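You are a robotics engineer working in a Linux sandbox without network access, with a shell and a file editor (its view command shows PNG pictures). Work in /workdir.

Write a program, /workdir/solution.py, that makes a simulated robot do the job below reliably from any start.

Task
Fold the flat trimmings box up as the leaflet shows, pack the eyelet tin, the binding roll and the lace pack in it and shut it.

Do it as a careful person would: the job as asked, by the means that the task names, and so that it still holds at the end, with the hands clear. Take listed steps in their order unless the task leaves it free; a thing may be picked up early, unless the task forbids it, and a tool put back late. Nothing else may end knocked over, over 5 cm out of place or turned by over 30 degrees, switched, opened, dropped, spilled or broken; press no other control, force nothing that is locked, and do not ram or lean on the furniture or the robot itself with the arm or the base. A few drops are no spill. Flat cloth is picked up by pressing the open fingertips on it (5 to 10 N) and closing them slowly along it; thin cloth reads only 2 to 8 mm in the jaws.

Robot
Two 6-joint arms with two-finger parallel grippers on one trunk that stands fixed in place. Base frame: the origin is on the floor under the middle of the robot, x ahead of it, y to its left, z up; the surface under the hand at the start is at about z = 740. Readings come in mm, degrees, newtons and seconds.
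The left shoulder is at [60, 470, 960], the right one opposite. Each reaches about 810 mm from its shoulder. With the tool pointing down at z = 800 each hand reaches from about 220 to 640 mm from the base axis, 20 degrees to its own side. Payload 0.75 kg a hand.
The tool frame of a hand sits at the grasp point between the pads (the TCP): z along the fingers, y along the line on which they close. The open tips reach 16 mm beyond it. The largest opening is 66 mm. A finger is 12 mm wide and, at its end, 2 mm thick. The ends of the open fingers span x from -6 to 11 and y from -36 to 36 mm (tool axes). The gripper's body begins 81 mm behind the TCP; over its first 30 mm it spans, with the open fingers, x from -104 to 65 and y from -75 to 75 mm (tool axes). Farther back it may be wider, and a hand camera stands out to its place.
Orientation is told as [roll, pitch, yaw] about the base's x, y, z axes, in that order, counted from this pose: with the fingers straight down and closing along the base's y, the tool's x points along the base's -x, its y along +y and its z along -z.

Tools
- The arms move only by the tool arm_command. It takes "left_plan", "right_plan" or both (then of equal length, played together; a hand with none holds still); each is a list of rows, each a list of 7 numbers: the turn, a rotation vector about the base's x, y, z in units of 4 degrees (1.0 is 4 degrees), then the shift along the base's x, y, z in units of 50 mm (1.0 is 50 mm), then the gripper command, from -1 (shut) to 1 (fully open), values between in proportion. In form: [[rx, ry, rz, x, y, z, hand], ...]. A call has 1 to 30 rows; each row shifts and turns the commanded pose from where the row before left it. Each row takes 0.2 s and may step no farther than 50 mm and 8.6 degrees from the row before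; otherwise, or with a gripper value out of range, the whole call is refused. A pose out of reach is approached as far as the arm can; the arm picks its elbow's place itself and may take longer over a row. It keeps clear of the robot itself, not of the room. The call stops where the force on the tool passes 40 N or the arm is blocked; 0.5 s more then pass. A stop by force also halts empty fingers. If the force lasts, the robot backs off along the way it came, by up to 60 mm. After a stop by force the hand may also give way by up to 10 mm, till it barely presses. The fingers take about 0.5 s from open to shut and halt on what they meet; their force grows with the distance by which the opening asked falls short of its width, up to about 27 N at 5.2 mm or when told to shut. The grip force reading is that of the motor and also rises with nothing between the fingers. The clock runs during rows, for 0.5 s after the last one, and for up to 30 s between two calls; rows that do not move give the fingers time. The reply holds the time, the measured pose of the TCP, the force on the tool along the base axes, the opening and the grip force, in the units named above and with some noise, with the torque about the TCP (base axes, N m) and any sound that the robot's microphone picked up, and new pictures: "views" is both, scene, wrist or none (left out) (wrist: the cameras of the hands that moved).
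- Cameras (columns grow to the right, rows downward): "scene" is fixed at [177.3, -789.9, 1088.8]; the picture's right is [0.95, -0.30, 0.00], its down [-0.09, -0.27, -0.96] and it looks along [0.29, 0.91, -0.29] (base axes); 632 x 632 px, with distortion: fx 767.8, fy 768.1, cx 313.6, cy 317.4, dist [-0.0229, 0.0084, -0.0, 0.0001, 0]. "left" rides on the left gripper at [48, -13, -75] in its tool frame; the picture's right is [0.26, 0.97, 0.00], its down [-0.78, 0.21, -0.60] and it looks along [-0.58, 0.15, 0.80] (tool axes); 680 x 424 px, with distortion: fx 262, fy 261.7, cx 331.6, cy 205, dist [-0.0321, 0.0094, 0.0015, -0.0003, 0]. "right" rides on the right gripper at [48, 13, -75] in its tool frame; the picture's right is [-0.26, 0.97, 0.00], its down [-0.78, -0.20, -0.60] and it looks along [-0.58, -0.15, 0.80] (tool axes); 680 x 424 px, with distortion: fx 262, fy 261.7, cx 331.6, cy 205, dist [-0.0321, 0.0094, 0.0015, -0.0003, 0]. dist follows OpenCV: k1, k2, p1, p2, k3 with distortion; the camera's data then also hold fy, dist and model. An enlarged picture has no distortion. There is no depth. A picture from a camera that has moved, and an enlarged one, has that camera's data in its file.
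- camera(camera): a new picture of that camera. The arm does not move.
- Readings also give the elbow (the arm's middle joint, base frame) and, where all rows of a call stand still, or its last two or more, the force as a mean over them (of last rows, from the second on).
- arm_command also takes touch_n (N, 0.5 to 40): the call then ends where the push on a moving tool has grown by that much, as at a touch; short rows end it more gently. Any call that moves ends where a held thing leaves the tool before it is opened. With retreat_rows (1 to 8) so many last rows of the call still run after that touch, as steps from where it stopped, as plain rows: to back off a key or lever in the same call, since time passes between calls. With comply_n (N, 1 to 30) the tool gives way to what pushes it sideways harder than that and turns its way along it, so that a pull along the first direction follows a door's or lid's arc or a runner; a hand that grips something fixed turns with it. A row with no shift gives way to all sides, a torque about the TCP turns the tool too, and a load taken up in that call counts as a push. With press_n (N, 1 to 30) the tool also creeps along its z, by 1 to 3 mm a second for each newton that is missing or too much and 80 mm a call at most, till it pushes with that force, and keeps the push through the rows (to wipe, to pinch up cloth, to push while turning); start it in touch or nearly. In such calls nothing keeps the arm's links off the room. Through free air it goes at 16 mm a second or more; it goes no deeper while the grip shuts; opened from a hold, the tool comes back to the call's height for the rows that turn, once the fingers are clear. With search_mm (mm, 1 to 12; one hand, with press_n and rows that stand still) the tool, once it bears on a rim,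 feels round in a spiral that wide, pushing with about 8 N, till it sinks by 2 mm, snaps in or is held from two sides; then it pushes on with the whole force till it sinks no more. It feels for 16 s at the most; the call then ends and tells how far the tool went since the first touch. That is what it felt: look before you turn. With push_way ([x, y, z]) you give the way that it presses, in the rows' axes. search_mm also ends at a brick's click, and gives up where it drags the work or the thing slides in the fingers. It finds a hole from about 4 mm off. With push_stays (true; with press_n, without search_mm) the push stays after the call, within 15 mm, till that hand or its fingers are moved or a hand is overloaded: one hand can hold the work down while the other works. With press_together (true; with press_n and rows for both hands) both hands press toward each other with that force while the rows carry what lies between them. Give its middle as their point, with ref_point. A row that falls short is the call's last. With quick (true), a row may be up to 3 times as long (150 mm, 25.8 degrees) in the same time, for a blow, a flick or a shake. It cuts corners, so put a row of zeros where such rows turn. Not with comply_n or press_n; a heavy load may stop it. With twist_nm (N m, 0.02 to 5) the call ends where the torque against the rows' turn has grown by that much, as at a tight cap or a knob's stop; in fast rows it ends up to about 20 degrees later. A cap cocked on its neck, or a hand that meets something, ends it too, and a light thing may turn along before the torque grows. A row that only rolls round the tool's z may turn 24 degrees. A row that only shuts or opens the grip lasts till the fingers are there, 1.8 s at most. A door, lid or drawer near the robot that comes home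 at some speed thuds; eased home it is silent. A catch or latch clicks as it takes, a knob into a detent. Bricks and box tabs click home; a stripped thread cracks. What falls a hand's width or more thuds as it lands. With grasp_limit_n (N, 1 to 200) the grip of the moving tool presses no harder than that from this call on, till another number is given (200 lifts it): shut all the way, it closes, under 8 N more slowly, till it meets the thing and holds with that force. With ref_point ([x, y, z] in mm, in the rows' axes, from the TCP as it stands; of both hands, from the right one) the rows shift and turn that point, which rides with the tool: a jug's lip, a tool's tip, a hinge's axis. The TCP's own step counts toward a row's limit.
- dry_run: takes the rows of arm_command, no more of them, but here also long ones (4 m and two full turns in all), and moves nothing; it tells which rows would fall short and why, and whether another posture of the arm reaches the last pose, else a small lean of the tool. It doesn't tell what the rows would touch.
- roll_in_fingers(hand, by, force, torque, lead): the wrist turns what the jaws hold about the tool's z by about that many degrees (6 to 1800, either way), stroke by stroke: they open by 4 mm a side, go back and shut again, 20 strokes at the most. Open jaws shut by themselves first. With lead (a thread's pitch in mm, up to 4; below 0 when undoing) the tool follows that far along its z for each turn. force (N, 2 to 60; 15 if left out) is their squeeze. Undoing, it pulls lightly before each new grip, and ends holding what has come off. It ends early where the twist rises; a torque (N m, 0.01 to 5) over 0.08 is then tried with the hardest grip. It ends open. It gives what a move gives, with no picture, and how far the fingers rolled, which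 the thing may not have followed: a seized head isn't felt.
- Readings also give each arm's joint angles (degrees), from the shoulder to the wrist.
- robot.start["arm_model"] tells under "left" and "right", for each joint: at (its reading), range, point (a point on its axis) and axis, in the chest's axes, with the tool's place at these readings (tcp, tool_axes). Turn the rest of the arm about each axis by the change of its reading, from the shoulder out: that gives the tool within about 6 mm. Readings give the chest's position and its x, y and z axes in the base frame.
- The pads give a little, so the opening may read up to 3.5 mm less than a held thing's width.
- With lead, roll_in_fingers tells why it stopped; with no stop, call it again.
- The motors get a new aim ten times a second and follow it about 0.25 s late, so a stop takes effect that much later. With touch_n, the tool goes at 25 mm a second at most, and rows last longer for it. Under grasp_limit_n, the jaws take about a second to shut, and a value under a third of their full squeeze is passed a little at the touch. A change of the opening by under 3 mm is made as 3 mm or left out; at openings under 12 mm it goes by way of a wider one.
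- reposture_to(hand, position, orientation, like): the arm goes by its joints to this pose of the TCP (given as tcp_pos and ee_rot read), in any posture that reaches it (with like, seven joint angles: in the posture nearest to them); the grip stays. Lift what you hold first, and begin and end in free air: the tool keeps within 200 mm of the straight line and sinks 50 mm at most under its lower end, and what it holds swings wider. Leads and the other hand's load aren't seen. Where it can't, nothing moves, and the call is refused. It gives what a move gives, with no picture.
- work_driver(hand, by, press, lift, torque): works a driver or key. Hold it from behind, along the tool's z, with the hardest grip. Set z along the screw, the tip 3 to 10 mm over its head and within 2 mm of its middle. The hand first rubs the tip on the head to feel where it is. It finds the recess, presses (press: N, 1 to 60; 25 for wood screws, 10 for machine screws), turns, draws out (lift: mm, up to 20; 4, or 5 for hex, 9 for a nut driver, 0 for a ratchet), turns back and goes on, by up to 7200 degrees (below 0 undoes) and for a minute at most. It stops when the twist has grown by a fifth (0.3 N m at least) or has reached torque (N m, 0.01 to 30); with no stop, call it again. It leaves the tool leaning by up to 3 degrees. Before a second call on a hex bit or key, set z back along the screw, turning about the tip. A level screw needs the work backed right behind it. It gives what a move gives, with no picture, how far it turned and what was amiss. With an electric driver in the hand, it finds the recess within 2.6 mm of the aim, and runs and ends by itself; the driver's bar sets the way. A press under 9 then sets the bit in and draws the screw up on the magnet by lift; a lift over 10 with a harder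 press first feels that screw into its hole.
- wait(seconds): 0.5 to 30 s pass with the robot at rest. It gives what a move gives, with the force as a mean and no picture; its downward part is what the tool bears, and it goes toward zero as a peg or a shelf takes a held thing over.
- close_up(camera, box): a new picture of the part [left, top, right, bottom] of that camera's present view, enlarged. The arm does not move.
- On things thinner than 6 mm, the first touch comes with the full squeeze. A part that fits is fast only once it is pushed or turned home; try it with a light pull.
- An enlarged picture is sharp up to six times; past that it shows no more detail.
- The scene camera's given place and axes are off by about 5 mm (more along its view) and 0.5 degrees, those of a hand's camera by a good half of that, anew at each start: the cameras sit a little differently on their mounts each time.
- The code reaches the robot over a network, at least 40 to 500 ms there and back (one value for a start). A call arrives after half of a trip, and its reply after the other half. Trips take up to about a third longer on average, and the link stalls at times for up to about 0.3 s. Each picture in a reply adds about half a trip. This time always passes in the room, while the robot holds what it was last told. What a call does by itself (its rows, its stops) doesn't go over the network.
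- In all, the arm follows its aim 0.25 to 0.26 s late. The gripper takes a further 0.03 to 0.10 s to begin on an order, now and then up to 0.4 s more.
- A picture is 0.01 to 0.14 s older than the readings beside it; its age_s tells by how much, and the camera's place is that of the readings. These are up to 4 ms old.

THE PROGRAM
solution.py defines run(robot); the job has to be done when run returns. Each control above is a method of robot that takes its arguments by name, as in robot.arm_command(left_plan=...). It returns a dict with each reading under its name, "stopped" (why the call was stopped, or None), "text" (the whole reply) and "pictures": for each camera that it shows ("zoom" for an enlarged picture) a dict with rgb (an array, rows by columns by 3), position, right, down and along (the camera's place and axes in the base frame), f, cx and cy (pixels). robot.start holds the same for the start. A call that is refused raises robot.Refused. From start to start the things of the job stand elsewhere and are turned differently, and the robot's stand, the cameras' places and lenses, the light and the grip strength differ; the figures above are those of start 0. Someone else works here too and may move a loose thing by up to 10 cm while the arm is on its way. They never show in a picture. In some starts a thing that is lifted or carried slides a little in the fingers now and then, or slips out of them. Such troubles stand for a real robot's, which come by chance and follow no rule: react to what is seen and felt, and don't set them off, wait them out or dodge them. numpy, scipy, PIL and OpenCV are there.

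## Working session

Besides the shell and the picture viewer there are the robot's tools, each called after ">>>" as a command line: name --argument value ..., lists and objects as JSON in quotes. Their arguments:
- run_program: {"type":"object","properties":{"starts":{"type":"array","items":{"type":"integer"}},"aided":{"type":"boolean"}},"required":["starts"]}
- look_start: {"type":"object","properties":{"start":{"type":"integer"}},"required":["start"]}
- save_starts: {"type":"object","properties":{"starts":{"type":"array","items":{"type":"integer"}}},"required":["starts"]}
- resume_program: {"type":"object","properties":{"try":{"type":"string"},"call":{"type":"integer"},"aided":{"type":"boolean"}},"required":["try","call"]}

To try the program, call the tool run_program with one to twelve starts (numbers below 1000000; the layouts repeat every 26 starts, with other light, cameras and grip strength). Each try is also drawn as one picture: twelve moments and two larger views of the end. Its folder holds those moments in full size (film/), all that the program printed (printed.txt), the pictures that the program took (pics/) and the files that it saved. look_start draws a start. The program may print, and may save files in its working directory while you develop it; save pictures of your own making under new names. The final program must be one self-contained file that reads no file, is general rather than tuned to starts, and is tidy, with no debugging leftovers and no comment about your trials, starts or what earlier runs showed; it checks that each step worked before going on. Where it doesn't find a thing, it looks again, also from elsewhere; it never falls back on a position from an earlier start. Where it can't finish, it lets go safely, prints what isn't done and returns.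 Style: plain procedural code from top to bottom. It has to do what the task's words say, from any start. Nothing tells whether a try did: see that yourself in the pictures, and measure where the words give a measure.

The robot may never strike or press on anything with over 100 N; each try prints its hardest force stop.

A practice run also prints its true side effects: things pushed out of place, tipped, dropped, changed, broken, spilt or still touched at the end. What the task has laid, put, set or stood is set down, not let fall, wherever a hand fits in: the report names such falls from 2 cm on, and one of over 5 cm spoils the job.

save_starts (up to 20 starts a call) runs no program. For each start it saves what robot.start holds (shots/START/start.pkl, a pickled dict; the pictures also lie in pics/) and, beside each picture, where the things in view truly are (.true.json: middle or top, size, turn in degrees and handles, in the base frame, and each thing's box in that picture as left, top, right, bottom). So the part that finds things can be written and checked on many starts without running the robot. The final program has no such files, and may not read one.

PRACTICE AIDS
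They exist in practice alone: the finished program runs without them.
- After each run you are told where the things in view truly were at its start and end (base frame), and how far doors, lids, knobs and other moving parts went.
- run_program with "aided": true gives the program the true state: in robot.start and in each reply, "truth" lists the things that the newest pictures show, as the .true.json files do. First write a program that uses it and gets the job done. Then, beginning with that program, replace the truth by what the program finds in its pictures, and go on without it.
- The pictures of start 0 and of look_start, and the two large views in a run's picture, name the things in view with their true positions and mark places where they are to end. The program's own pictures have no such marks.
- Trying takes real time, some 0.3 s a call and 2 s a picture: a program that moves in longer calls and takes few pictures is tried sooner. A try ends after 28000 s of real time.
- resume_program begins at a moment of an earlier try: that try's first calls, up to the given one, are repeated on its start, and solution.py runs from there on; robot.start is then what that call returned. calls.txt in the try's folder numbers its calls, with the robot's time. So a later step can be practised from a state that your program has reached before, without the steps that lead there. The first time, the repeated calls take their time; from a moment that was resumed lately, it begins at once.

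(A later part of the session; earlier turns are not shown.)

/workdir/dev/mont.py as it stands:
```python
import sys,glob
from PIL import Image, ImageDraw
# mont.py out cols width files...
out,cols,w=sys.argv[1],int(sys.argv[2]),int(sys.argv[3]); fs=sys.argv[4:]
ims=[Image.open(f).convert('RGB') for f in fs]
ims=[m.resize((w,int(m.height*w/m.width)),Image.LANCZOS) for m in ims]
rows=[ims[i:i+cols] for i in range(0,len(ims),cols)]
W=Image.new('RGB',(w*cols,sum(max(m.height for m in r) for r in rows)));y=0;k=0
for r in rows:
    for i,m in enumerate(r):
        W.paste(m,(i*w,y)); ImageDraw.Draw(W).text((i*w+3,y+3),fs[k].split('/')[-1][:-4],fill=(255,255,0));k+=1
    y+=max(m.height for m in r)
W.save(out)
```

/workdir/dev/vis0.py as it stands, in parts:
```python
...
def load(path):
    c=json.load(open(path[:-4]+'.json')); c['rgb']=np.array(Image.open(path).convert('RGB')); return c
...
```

View /tmp/m.png

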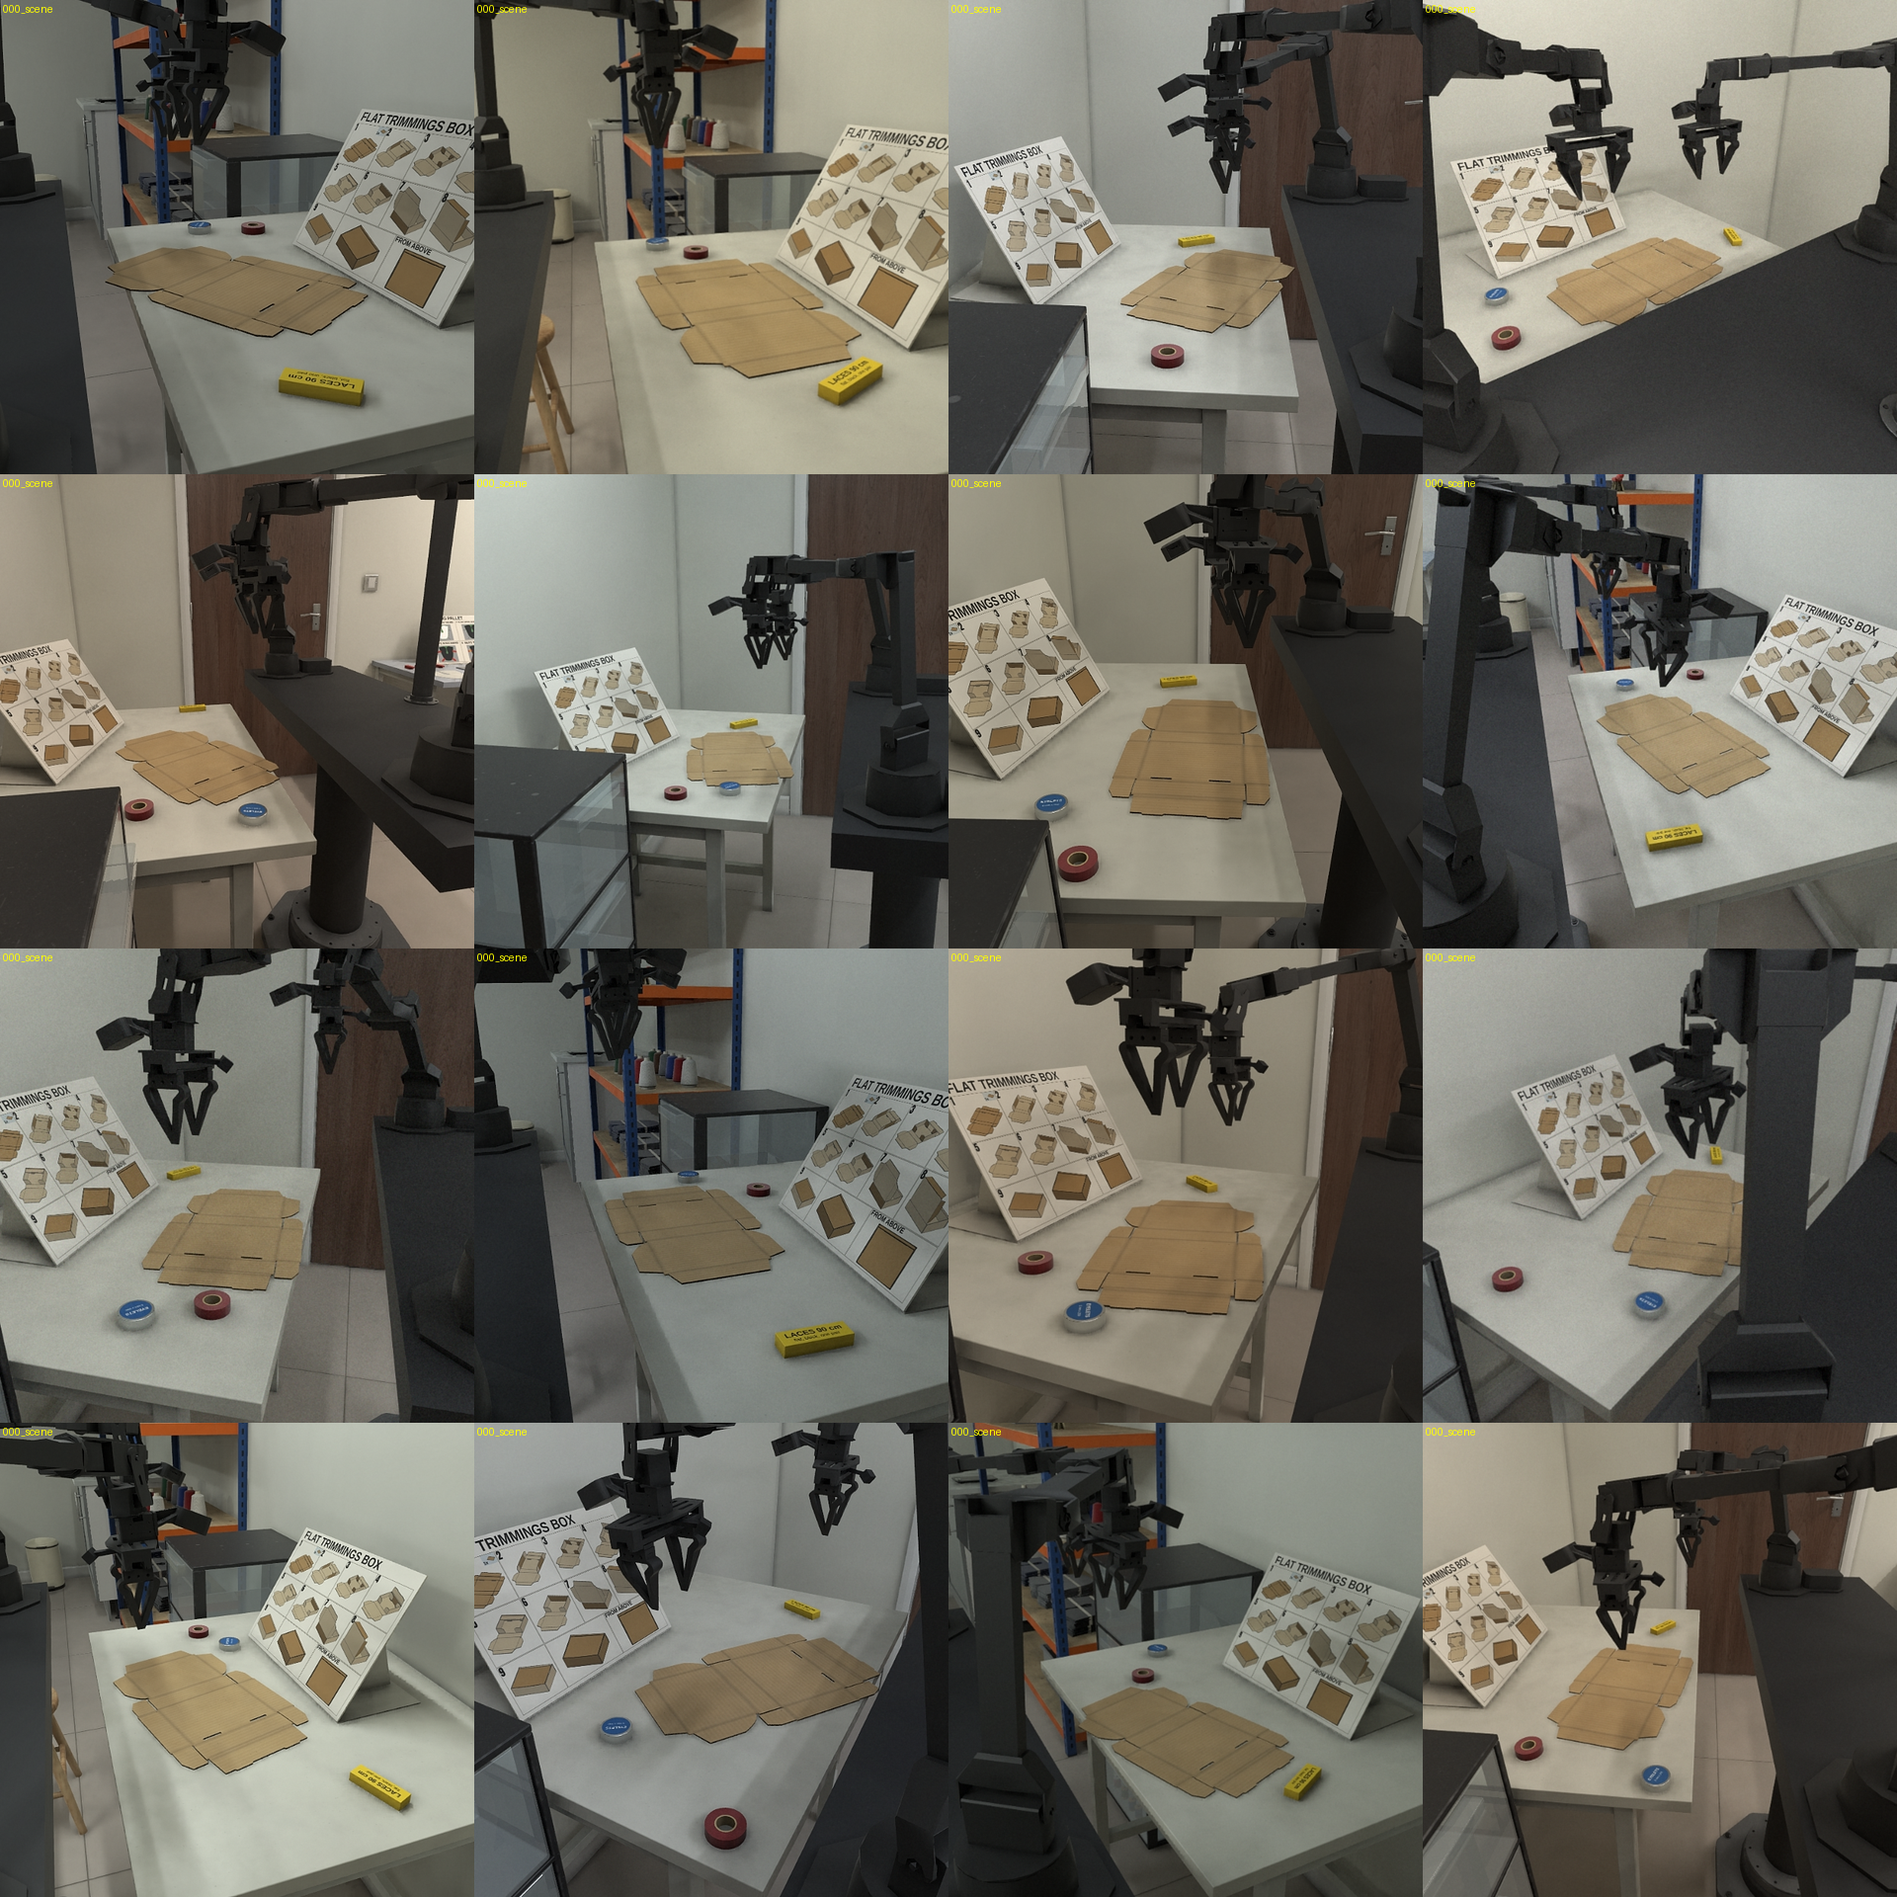

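```bash
cd /workdir/dev; python3 - <<'EOF'
import json,pickle,numpy as np
for i in range(16):
    T={}
    for c in ('scene','left','right'):
        for t in json.load(open(f'../shots/{i}/pics/000_{c}.true.json'))['things']: T[t['name']]=t
    st=pickle.load(open(f'../shots/{i}/start.pkl','rb'))
    b=T['flat trimmings box']; g=lambda n:(T[n]['centre'][:2] if n in T else None)
    print(i,b['centre'],b['yaw'],b.get('size'),g('eyelet tin'),g('binding roll'),g('lace pack'),T.get('lace pack',{}).get('yaw'),'leaf',g('leaflet'),np.round(st['left_tcp_pos']),np.round(st['right_tcp_pos']),st['chest position'],round(st['pictures']['left']['f']),st['pictures']['left']['rgb'].shape[:2])
print(T.keys()); print(T['leaflet']); print(T['eyelet tin']); print(st.keys())
EOF
python3 mont.py /tmp/m.png 4 480 $(for i in 0 1 2 3 4 5 6 7; do echo ../shots/$i/pics/000_left.png ../shots/$i/pics/000_right.png; done)
```

```text
0 [456.0, 21.0, 741.0] 35.0 [183.0, 138.0, 3.0] [456.0, 381.0] [567.0, 344.0] [427.0, -292.0] 143.0 leaf None [383. 301. 970.] [ 347.  -62. 1009.] [-0.2, -0.1, 960.2] 262 (424, 680)
1 [468.0, 48.0, 741.0] -175.0 [183.0, 138.0, 3.0] [398.0, 343.0] [467.0, 263.0] [529.0, -277.0] 28.0 leaf None [ 377.  288. 1021.] [ 349.  -48. 1015.] [-0.1, -0.1, 959.9] 262 (424, 680)
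2 [368.0, 9.0, 741.0] 159.0 [183.0, 138.0, 3.0] [617.0, 252.0] [412.0, 291.0] [406.0, -317.0] -149.0 leaf None [ 316.  157. 1041.] [338. -97. 946.] [0.1, 0.0, 959.8] 262 (424, 680)
3 [426.0, -73.0, 741.0] 7.0 [183.0, 138.0, 3.0] [518.0, 302.0] [367.0, 329.0] [424.0, -354.0] -29.0 leaf None [ 324.  141. 1022.] [ 323. -141. 1010.] [0.2, 0.0, 959.8] 262 (424, 680)
4 [416.0, 110.0, 741.0] -150.0 [183.0, 138.0, 3.0] [353.0, 347.0] [553.0, 292.0] [410.0, -364.0] -176.0 leaf None [ 327.  262. 1066.] [ 287.  -26. 1063.] [0.0, -0.0, 960.1] 262 (424, 680)
5 [447.0, 36.0, 741.0] -164.0 [183.0, 138.0, 3.0] [424.0, 238.0] [542.0, 286.0] [494.0, -308.0] 47.0 leaf None [ 352.  224. 1052.] [ 337. -103. 1014.] [0.1, 0.1, 960.0] 262 (424, 680)
6 [407.0, 105.0, 741.0] 176.0 [183.0, 138.0, 3.0] [625.0, 258.0] [557.0, 379.0] [448.0, -272.0] -165.0 leaf None [ 347.  302. 1047.] [351. -27. 988.] [-0.0, 0.0, 960.1] 262 (424, 680)
7 [485.0, -57.0, 741.0] 17.0 [183.0, 138.0, 3.0] [415.0, 290.0] [636.0, 310.0] [358.0, -322.0] 177.0 leaf None [ 358.  213. 1033.] [ 387. -154.  972.] [-0.0, 0.1, 959.9] 262 (424, 680)
8 [448.0, 152.0, 741.0] -176.0 [183.0, 138.0, 3.0] [513.0, 417.0] [417.0, 370.0] [659.0, -201.0] 55.0 leaf None [454. 346. 998.] [ 289.    3. 1054.] [-0.0, -0.2, 960.0] 262 (424, 680)
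9 [427.0, 142.0, 741.0] 179.0 [183.0, 138.0, 3.0] [509.0, 352.0] [628.0, 211.0] [460.0, -325.0] -2.0 leaf None [ 358.  288. 1070.] [ 287.  -25. 1073.] [-0.0, 0.1, 960.2] 262 (424, 680)
10 [420.0, 31.0, 741.0] -166.0 [183.0, 138.0, 3.0] [458.0, 246.0] [609.0, 140.0] [509.0, -344.0] 142.0 leaf None [ 366.  202. 1020.] [ 389. -148.  946.] [-0.1, 0.1, 959.9] 262 (424, 680)
11 [432.0, -6.0, 741.0] -155.0 [183.0, 138.0, 3.0] [339.0, 248.0] [578.0, 341.0] [563.0, -360.0] -56.0 leaf None [ 321.  146. 1007.] [ 331. -122. 1031.] [-0.0, -0.1, 959.9] 262 (424, 680)
12 [473.0, -41.0, 741.0] 16.0 [183.0, 138.0, 3.0] [585.0, 226.0] [534.0, 325.0] [640.0, -329.0] 112.0 leaf None [ 367.  199. 1033.] [ 325. -136. 1001.] [0.0, 0.0, 960.0] 262 (424, 680)
13 [369.0, -16.0, 741.0] -34.0 [183.0, 138.0, 3.0] [531.0, 287.0] [290.0, 377.0] [440.0, -303.0] 158.0 leaf None [444. 259. 992.] [ 338.  -98. 1018.] [-0.0, 0.3, 960.1] 262 (424, 680)
14 [480.0, -144.0, 741.0] 19.0 [183.0, 138.0, 3.0] [595.0, 287.0] [502.0, 170.0] [572.0, -345.0] -153.0 leaf None [ 334.  116. 1051.] [ 315. -159. 1072.] [-0.0, 0.2, 960.1] 262 (424, 680)
15 [474.0, -16.0, 741.0] -10.0 [183.0, 138.0, 3.0] [379.0, 342.0] [629.0, 287.0] [426.0, -299.0] 54.0 leaf None [433. 276. 996.] [ 344.  -78. 1026.] [-0.1, 0.0, 959.9] 262 (424, 680)
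dict_keys(['flat trimmings box', 'eyelet tin', 'flat trimmings box inside', 'binding roll', 'lace pack', 'flat trimmings box lid flap', 'flat trimmings box left lid wing', 'flat trimmings box left front ear', 'flat trimmings box lid', 'flat trimmings box left side', 'flat trimmings box front wall', 'flat trimmings box wall top', 'flat trimmings box inner wall', 'flat trimmings box left back ear', 'flat trimmings box back wall', 'flat trimmings box right lid wing'])Traceback (most recent call last):
  File "<stdin>", line 9, in <module>
KeyError: 'leaflet'
```

View /tmp/m.png

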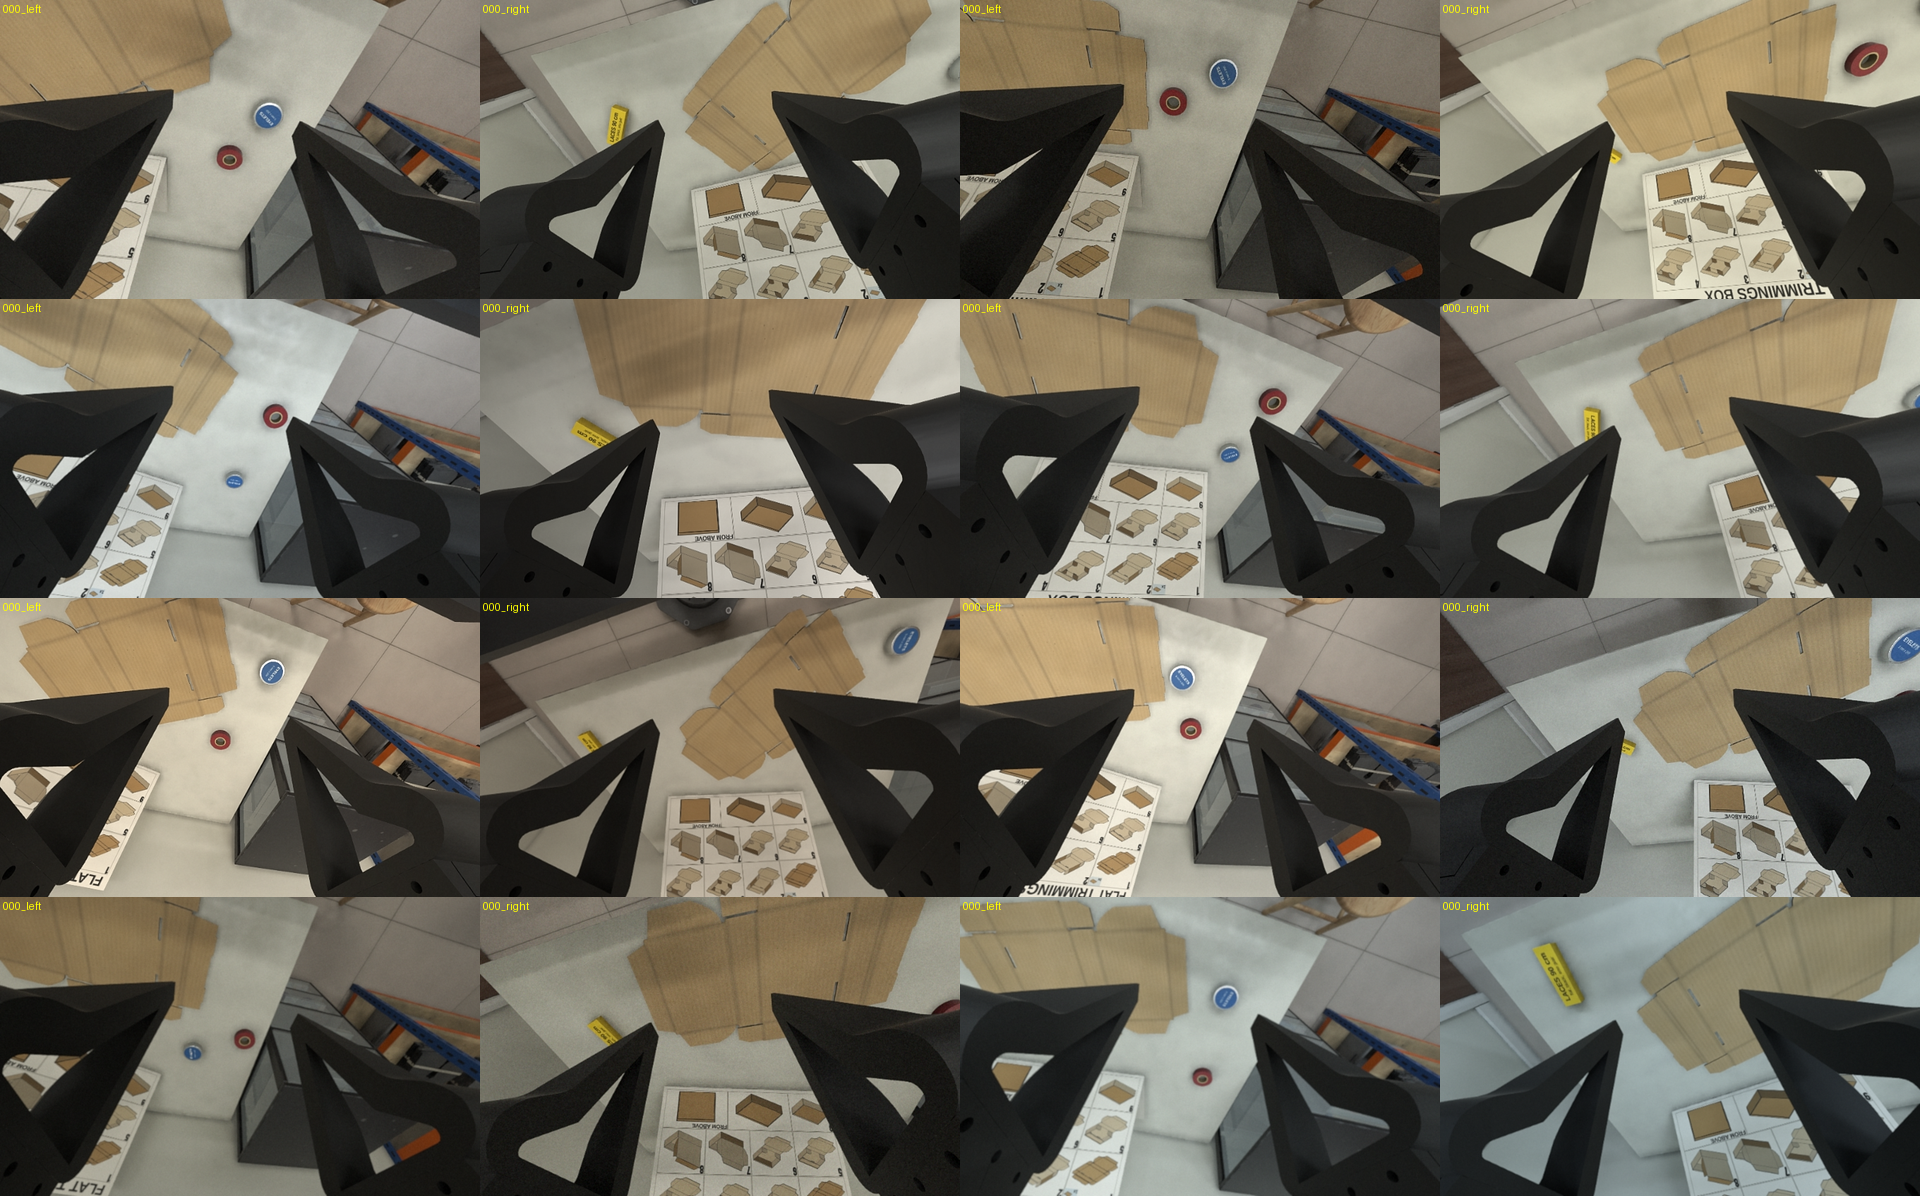

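```bash
cd /workdir; grep -h -E "REACH|STOP" runs/*/log.txt | cut -c1-260 | sort | uniq -c | sort -rn | head -20; grep -h SOUND runs/*/log.txt | head -5; grep -h "drag(" dev/e*.py | head; python3 - <<'EOF'
import pickle,glob,json
st=pickle.load(open('shots/3/start.pkl','rb'))
print(st.keys()); p=st['pictures']['left']; print({k:v for k,v in p.items() if k!='rgb'}); print(st['left_tcp_pos'],st['left_ee_rot'])
z=sorted(glob.glob('runs/*/pics/*zoom*.json')); print(len(z)); print(z[-1],open(z[-1]).read()[:700])
from PIL import Image
print({Image.open(f[:-5]+'.png').size for f in z if 'true' not in f})
EOF
grep -h close_up runs/*/calls.txt | tail -3; tail -2 runs/083_start15/calls.txt | cut -c1-200
```

```text
      3 STOP stopped in row 2 (right hand): the held thing left the tool; the commanded pose is now the measured one
      2 STOP stopped in row 2 (right hand): the force on the tool passed its limit at 45 N (the readings are from after the stop); the commanded pose is now the measured one
      2 STOP stopped in row 1 (right hand): the force on the tool passed its limit at 40 N (the readings are from after the stop); the commanded pose is now the measured one
      1 STOP stopped in row 5 (right hand): the force on the tool passed its limit at 40 N (the readings are from after the stop) (hand on the other arm); the commanded pose is now the measured one
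      1 STOP stopped in row 3 (right hand): the held thing left the tool; the commanded pose is now the measured one
      1 STOP stopped in row 3 (right hand): the force on the tool passed its limit at 40 N (the readings are from after the stop); the commanded pose is now the measured one
      1 STOP stopped in row 3 (right hand): the force on the tool passed its limit at 40 N (the readings are from after the stop) (hand on the other arm); the commanded pose is now the measured one
      1 STOP stopped in row 3 (left hand): the force on the tool passed its limit at 42 N (the readings are from after the stop) (hand on the other arm); the commanded pose is now the measured one
      1 STOP stopped in row 2 (left hand): the force on the tool passed its limit at 40 N (the readings are from after the stop); the commanded pose is now the measured one
      1 STOP stopped in row 1 (right hand): the held thing left the tool; the commanded pose is now the measured one
      1 STOP stopped in row 1 (right hand): the force on the tool passed its limit at 45 N (the readings are from after the stop); the commanded pose is now the measured one
      1 REACH right hand out of reach, approached as far as the arm can row 8 (row 8: joint 2 at its end (1 is at the shoulder); short by 4.0 mm and 4.0 degrees)
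      1 REACH right hand out of reach, approached as far as the arm can row 6 (row 6: joint 6 at its end (1 is at the shoulder); short by 4.0 mm and 5.0 degrees)
      1 REACH right hand out of reach, approached as far as the arm can row 2 (row 2: the arm would meet the other arm; short by 9.0 mm and 1.0 degrees)
      1 REACH right hand out of reach, approached as far as the arm can row 2 (row 2: joint 2 at its end (1 is at the shoulder); short by 9.0 mm and 1.0 degrees)
      1 REACH right hand out of reach, approached as far as the arm can row 2 (row 2: joint 2 at its end (1 is at the shoulder); short by 2.0 mm and 4.0 degrees)
      1 REACH right hand out of reach, approached as far as the arm can row 1 (row 1: the arm would meet the other arm; short by 7.0 mm and 0.0 degrees)
      1 REACH right hand out of reach, approached as far as the arm can row 1 (row 1: the arm would meet the other arm; short by 5.0 mm and 0.0 degrees)
SOUND heard: click, click
    drag((440,0),25,{'left':(0,170),'right':(0,-130)}); look(); sh('dragged')
    drag((432,0),32,{'left':(113,90),'right':(113,-92)}); look(); sh('dragged',see=False)
dict_keys(['stopped', 'text', 'time_s', 'left_tcp_pos', 'left_ee_rot', 'left_wrist_force', 'left_torque', 'left_finger_gap', 'left_gripper_force', 'left_joint angles', 'left_elbow', 'right_tcp_pos', 'right_ee_rot', 'right_wrist_force', 'right_torque', 'right_finger_gap', 'right_gripper_force', 'right_joint angles', 'right_elbow', 'chest position', 'chest axes', 'pictures', 'arm_model'])
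{'position': array([ 277.5,  127.7, 1096.9]), 'right': array([-0.2528,  0.9674,  0.0151]), 'down': array([0.7823, 0.1953, 0.5916]), 'along': array([ 0.5693,  0.1614, -0.8061]), 'f': 262.0, 'cx': 331.6, 'cy': 205.0, 'fy': 261.7, 'dist': array([-0.0321,  0.0094,  0.0015, -0.0003,  0.    ]), 'model': 'radial', 'age_s': 0.051}
[324.1, 141.0, 1022.2] [0.7, 0.5, -0.1]
42
runs/007_start15/pics/009_zoom.json {"position": [318.8, 851.1, 1263.7], "right": [-0.994, -0.1094, 0.0], "down": [-0.0519, 0.4718, -0.8802], "along": [0.0963, -0.8749, -0.4746], "f": 2434.9, "cx": 305.0, "cy": 728.1, "age_s": 0.089}
{(680, 423), (632, 632)}
4 4.8 s close_up
6 9.2 s close_up
8 11.7 s close_up
738 1223.9 s camera
739 1224.3 s camera
```

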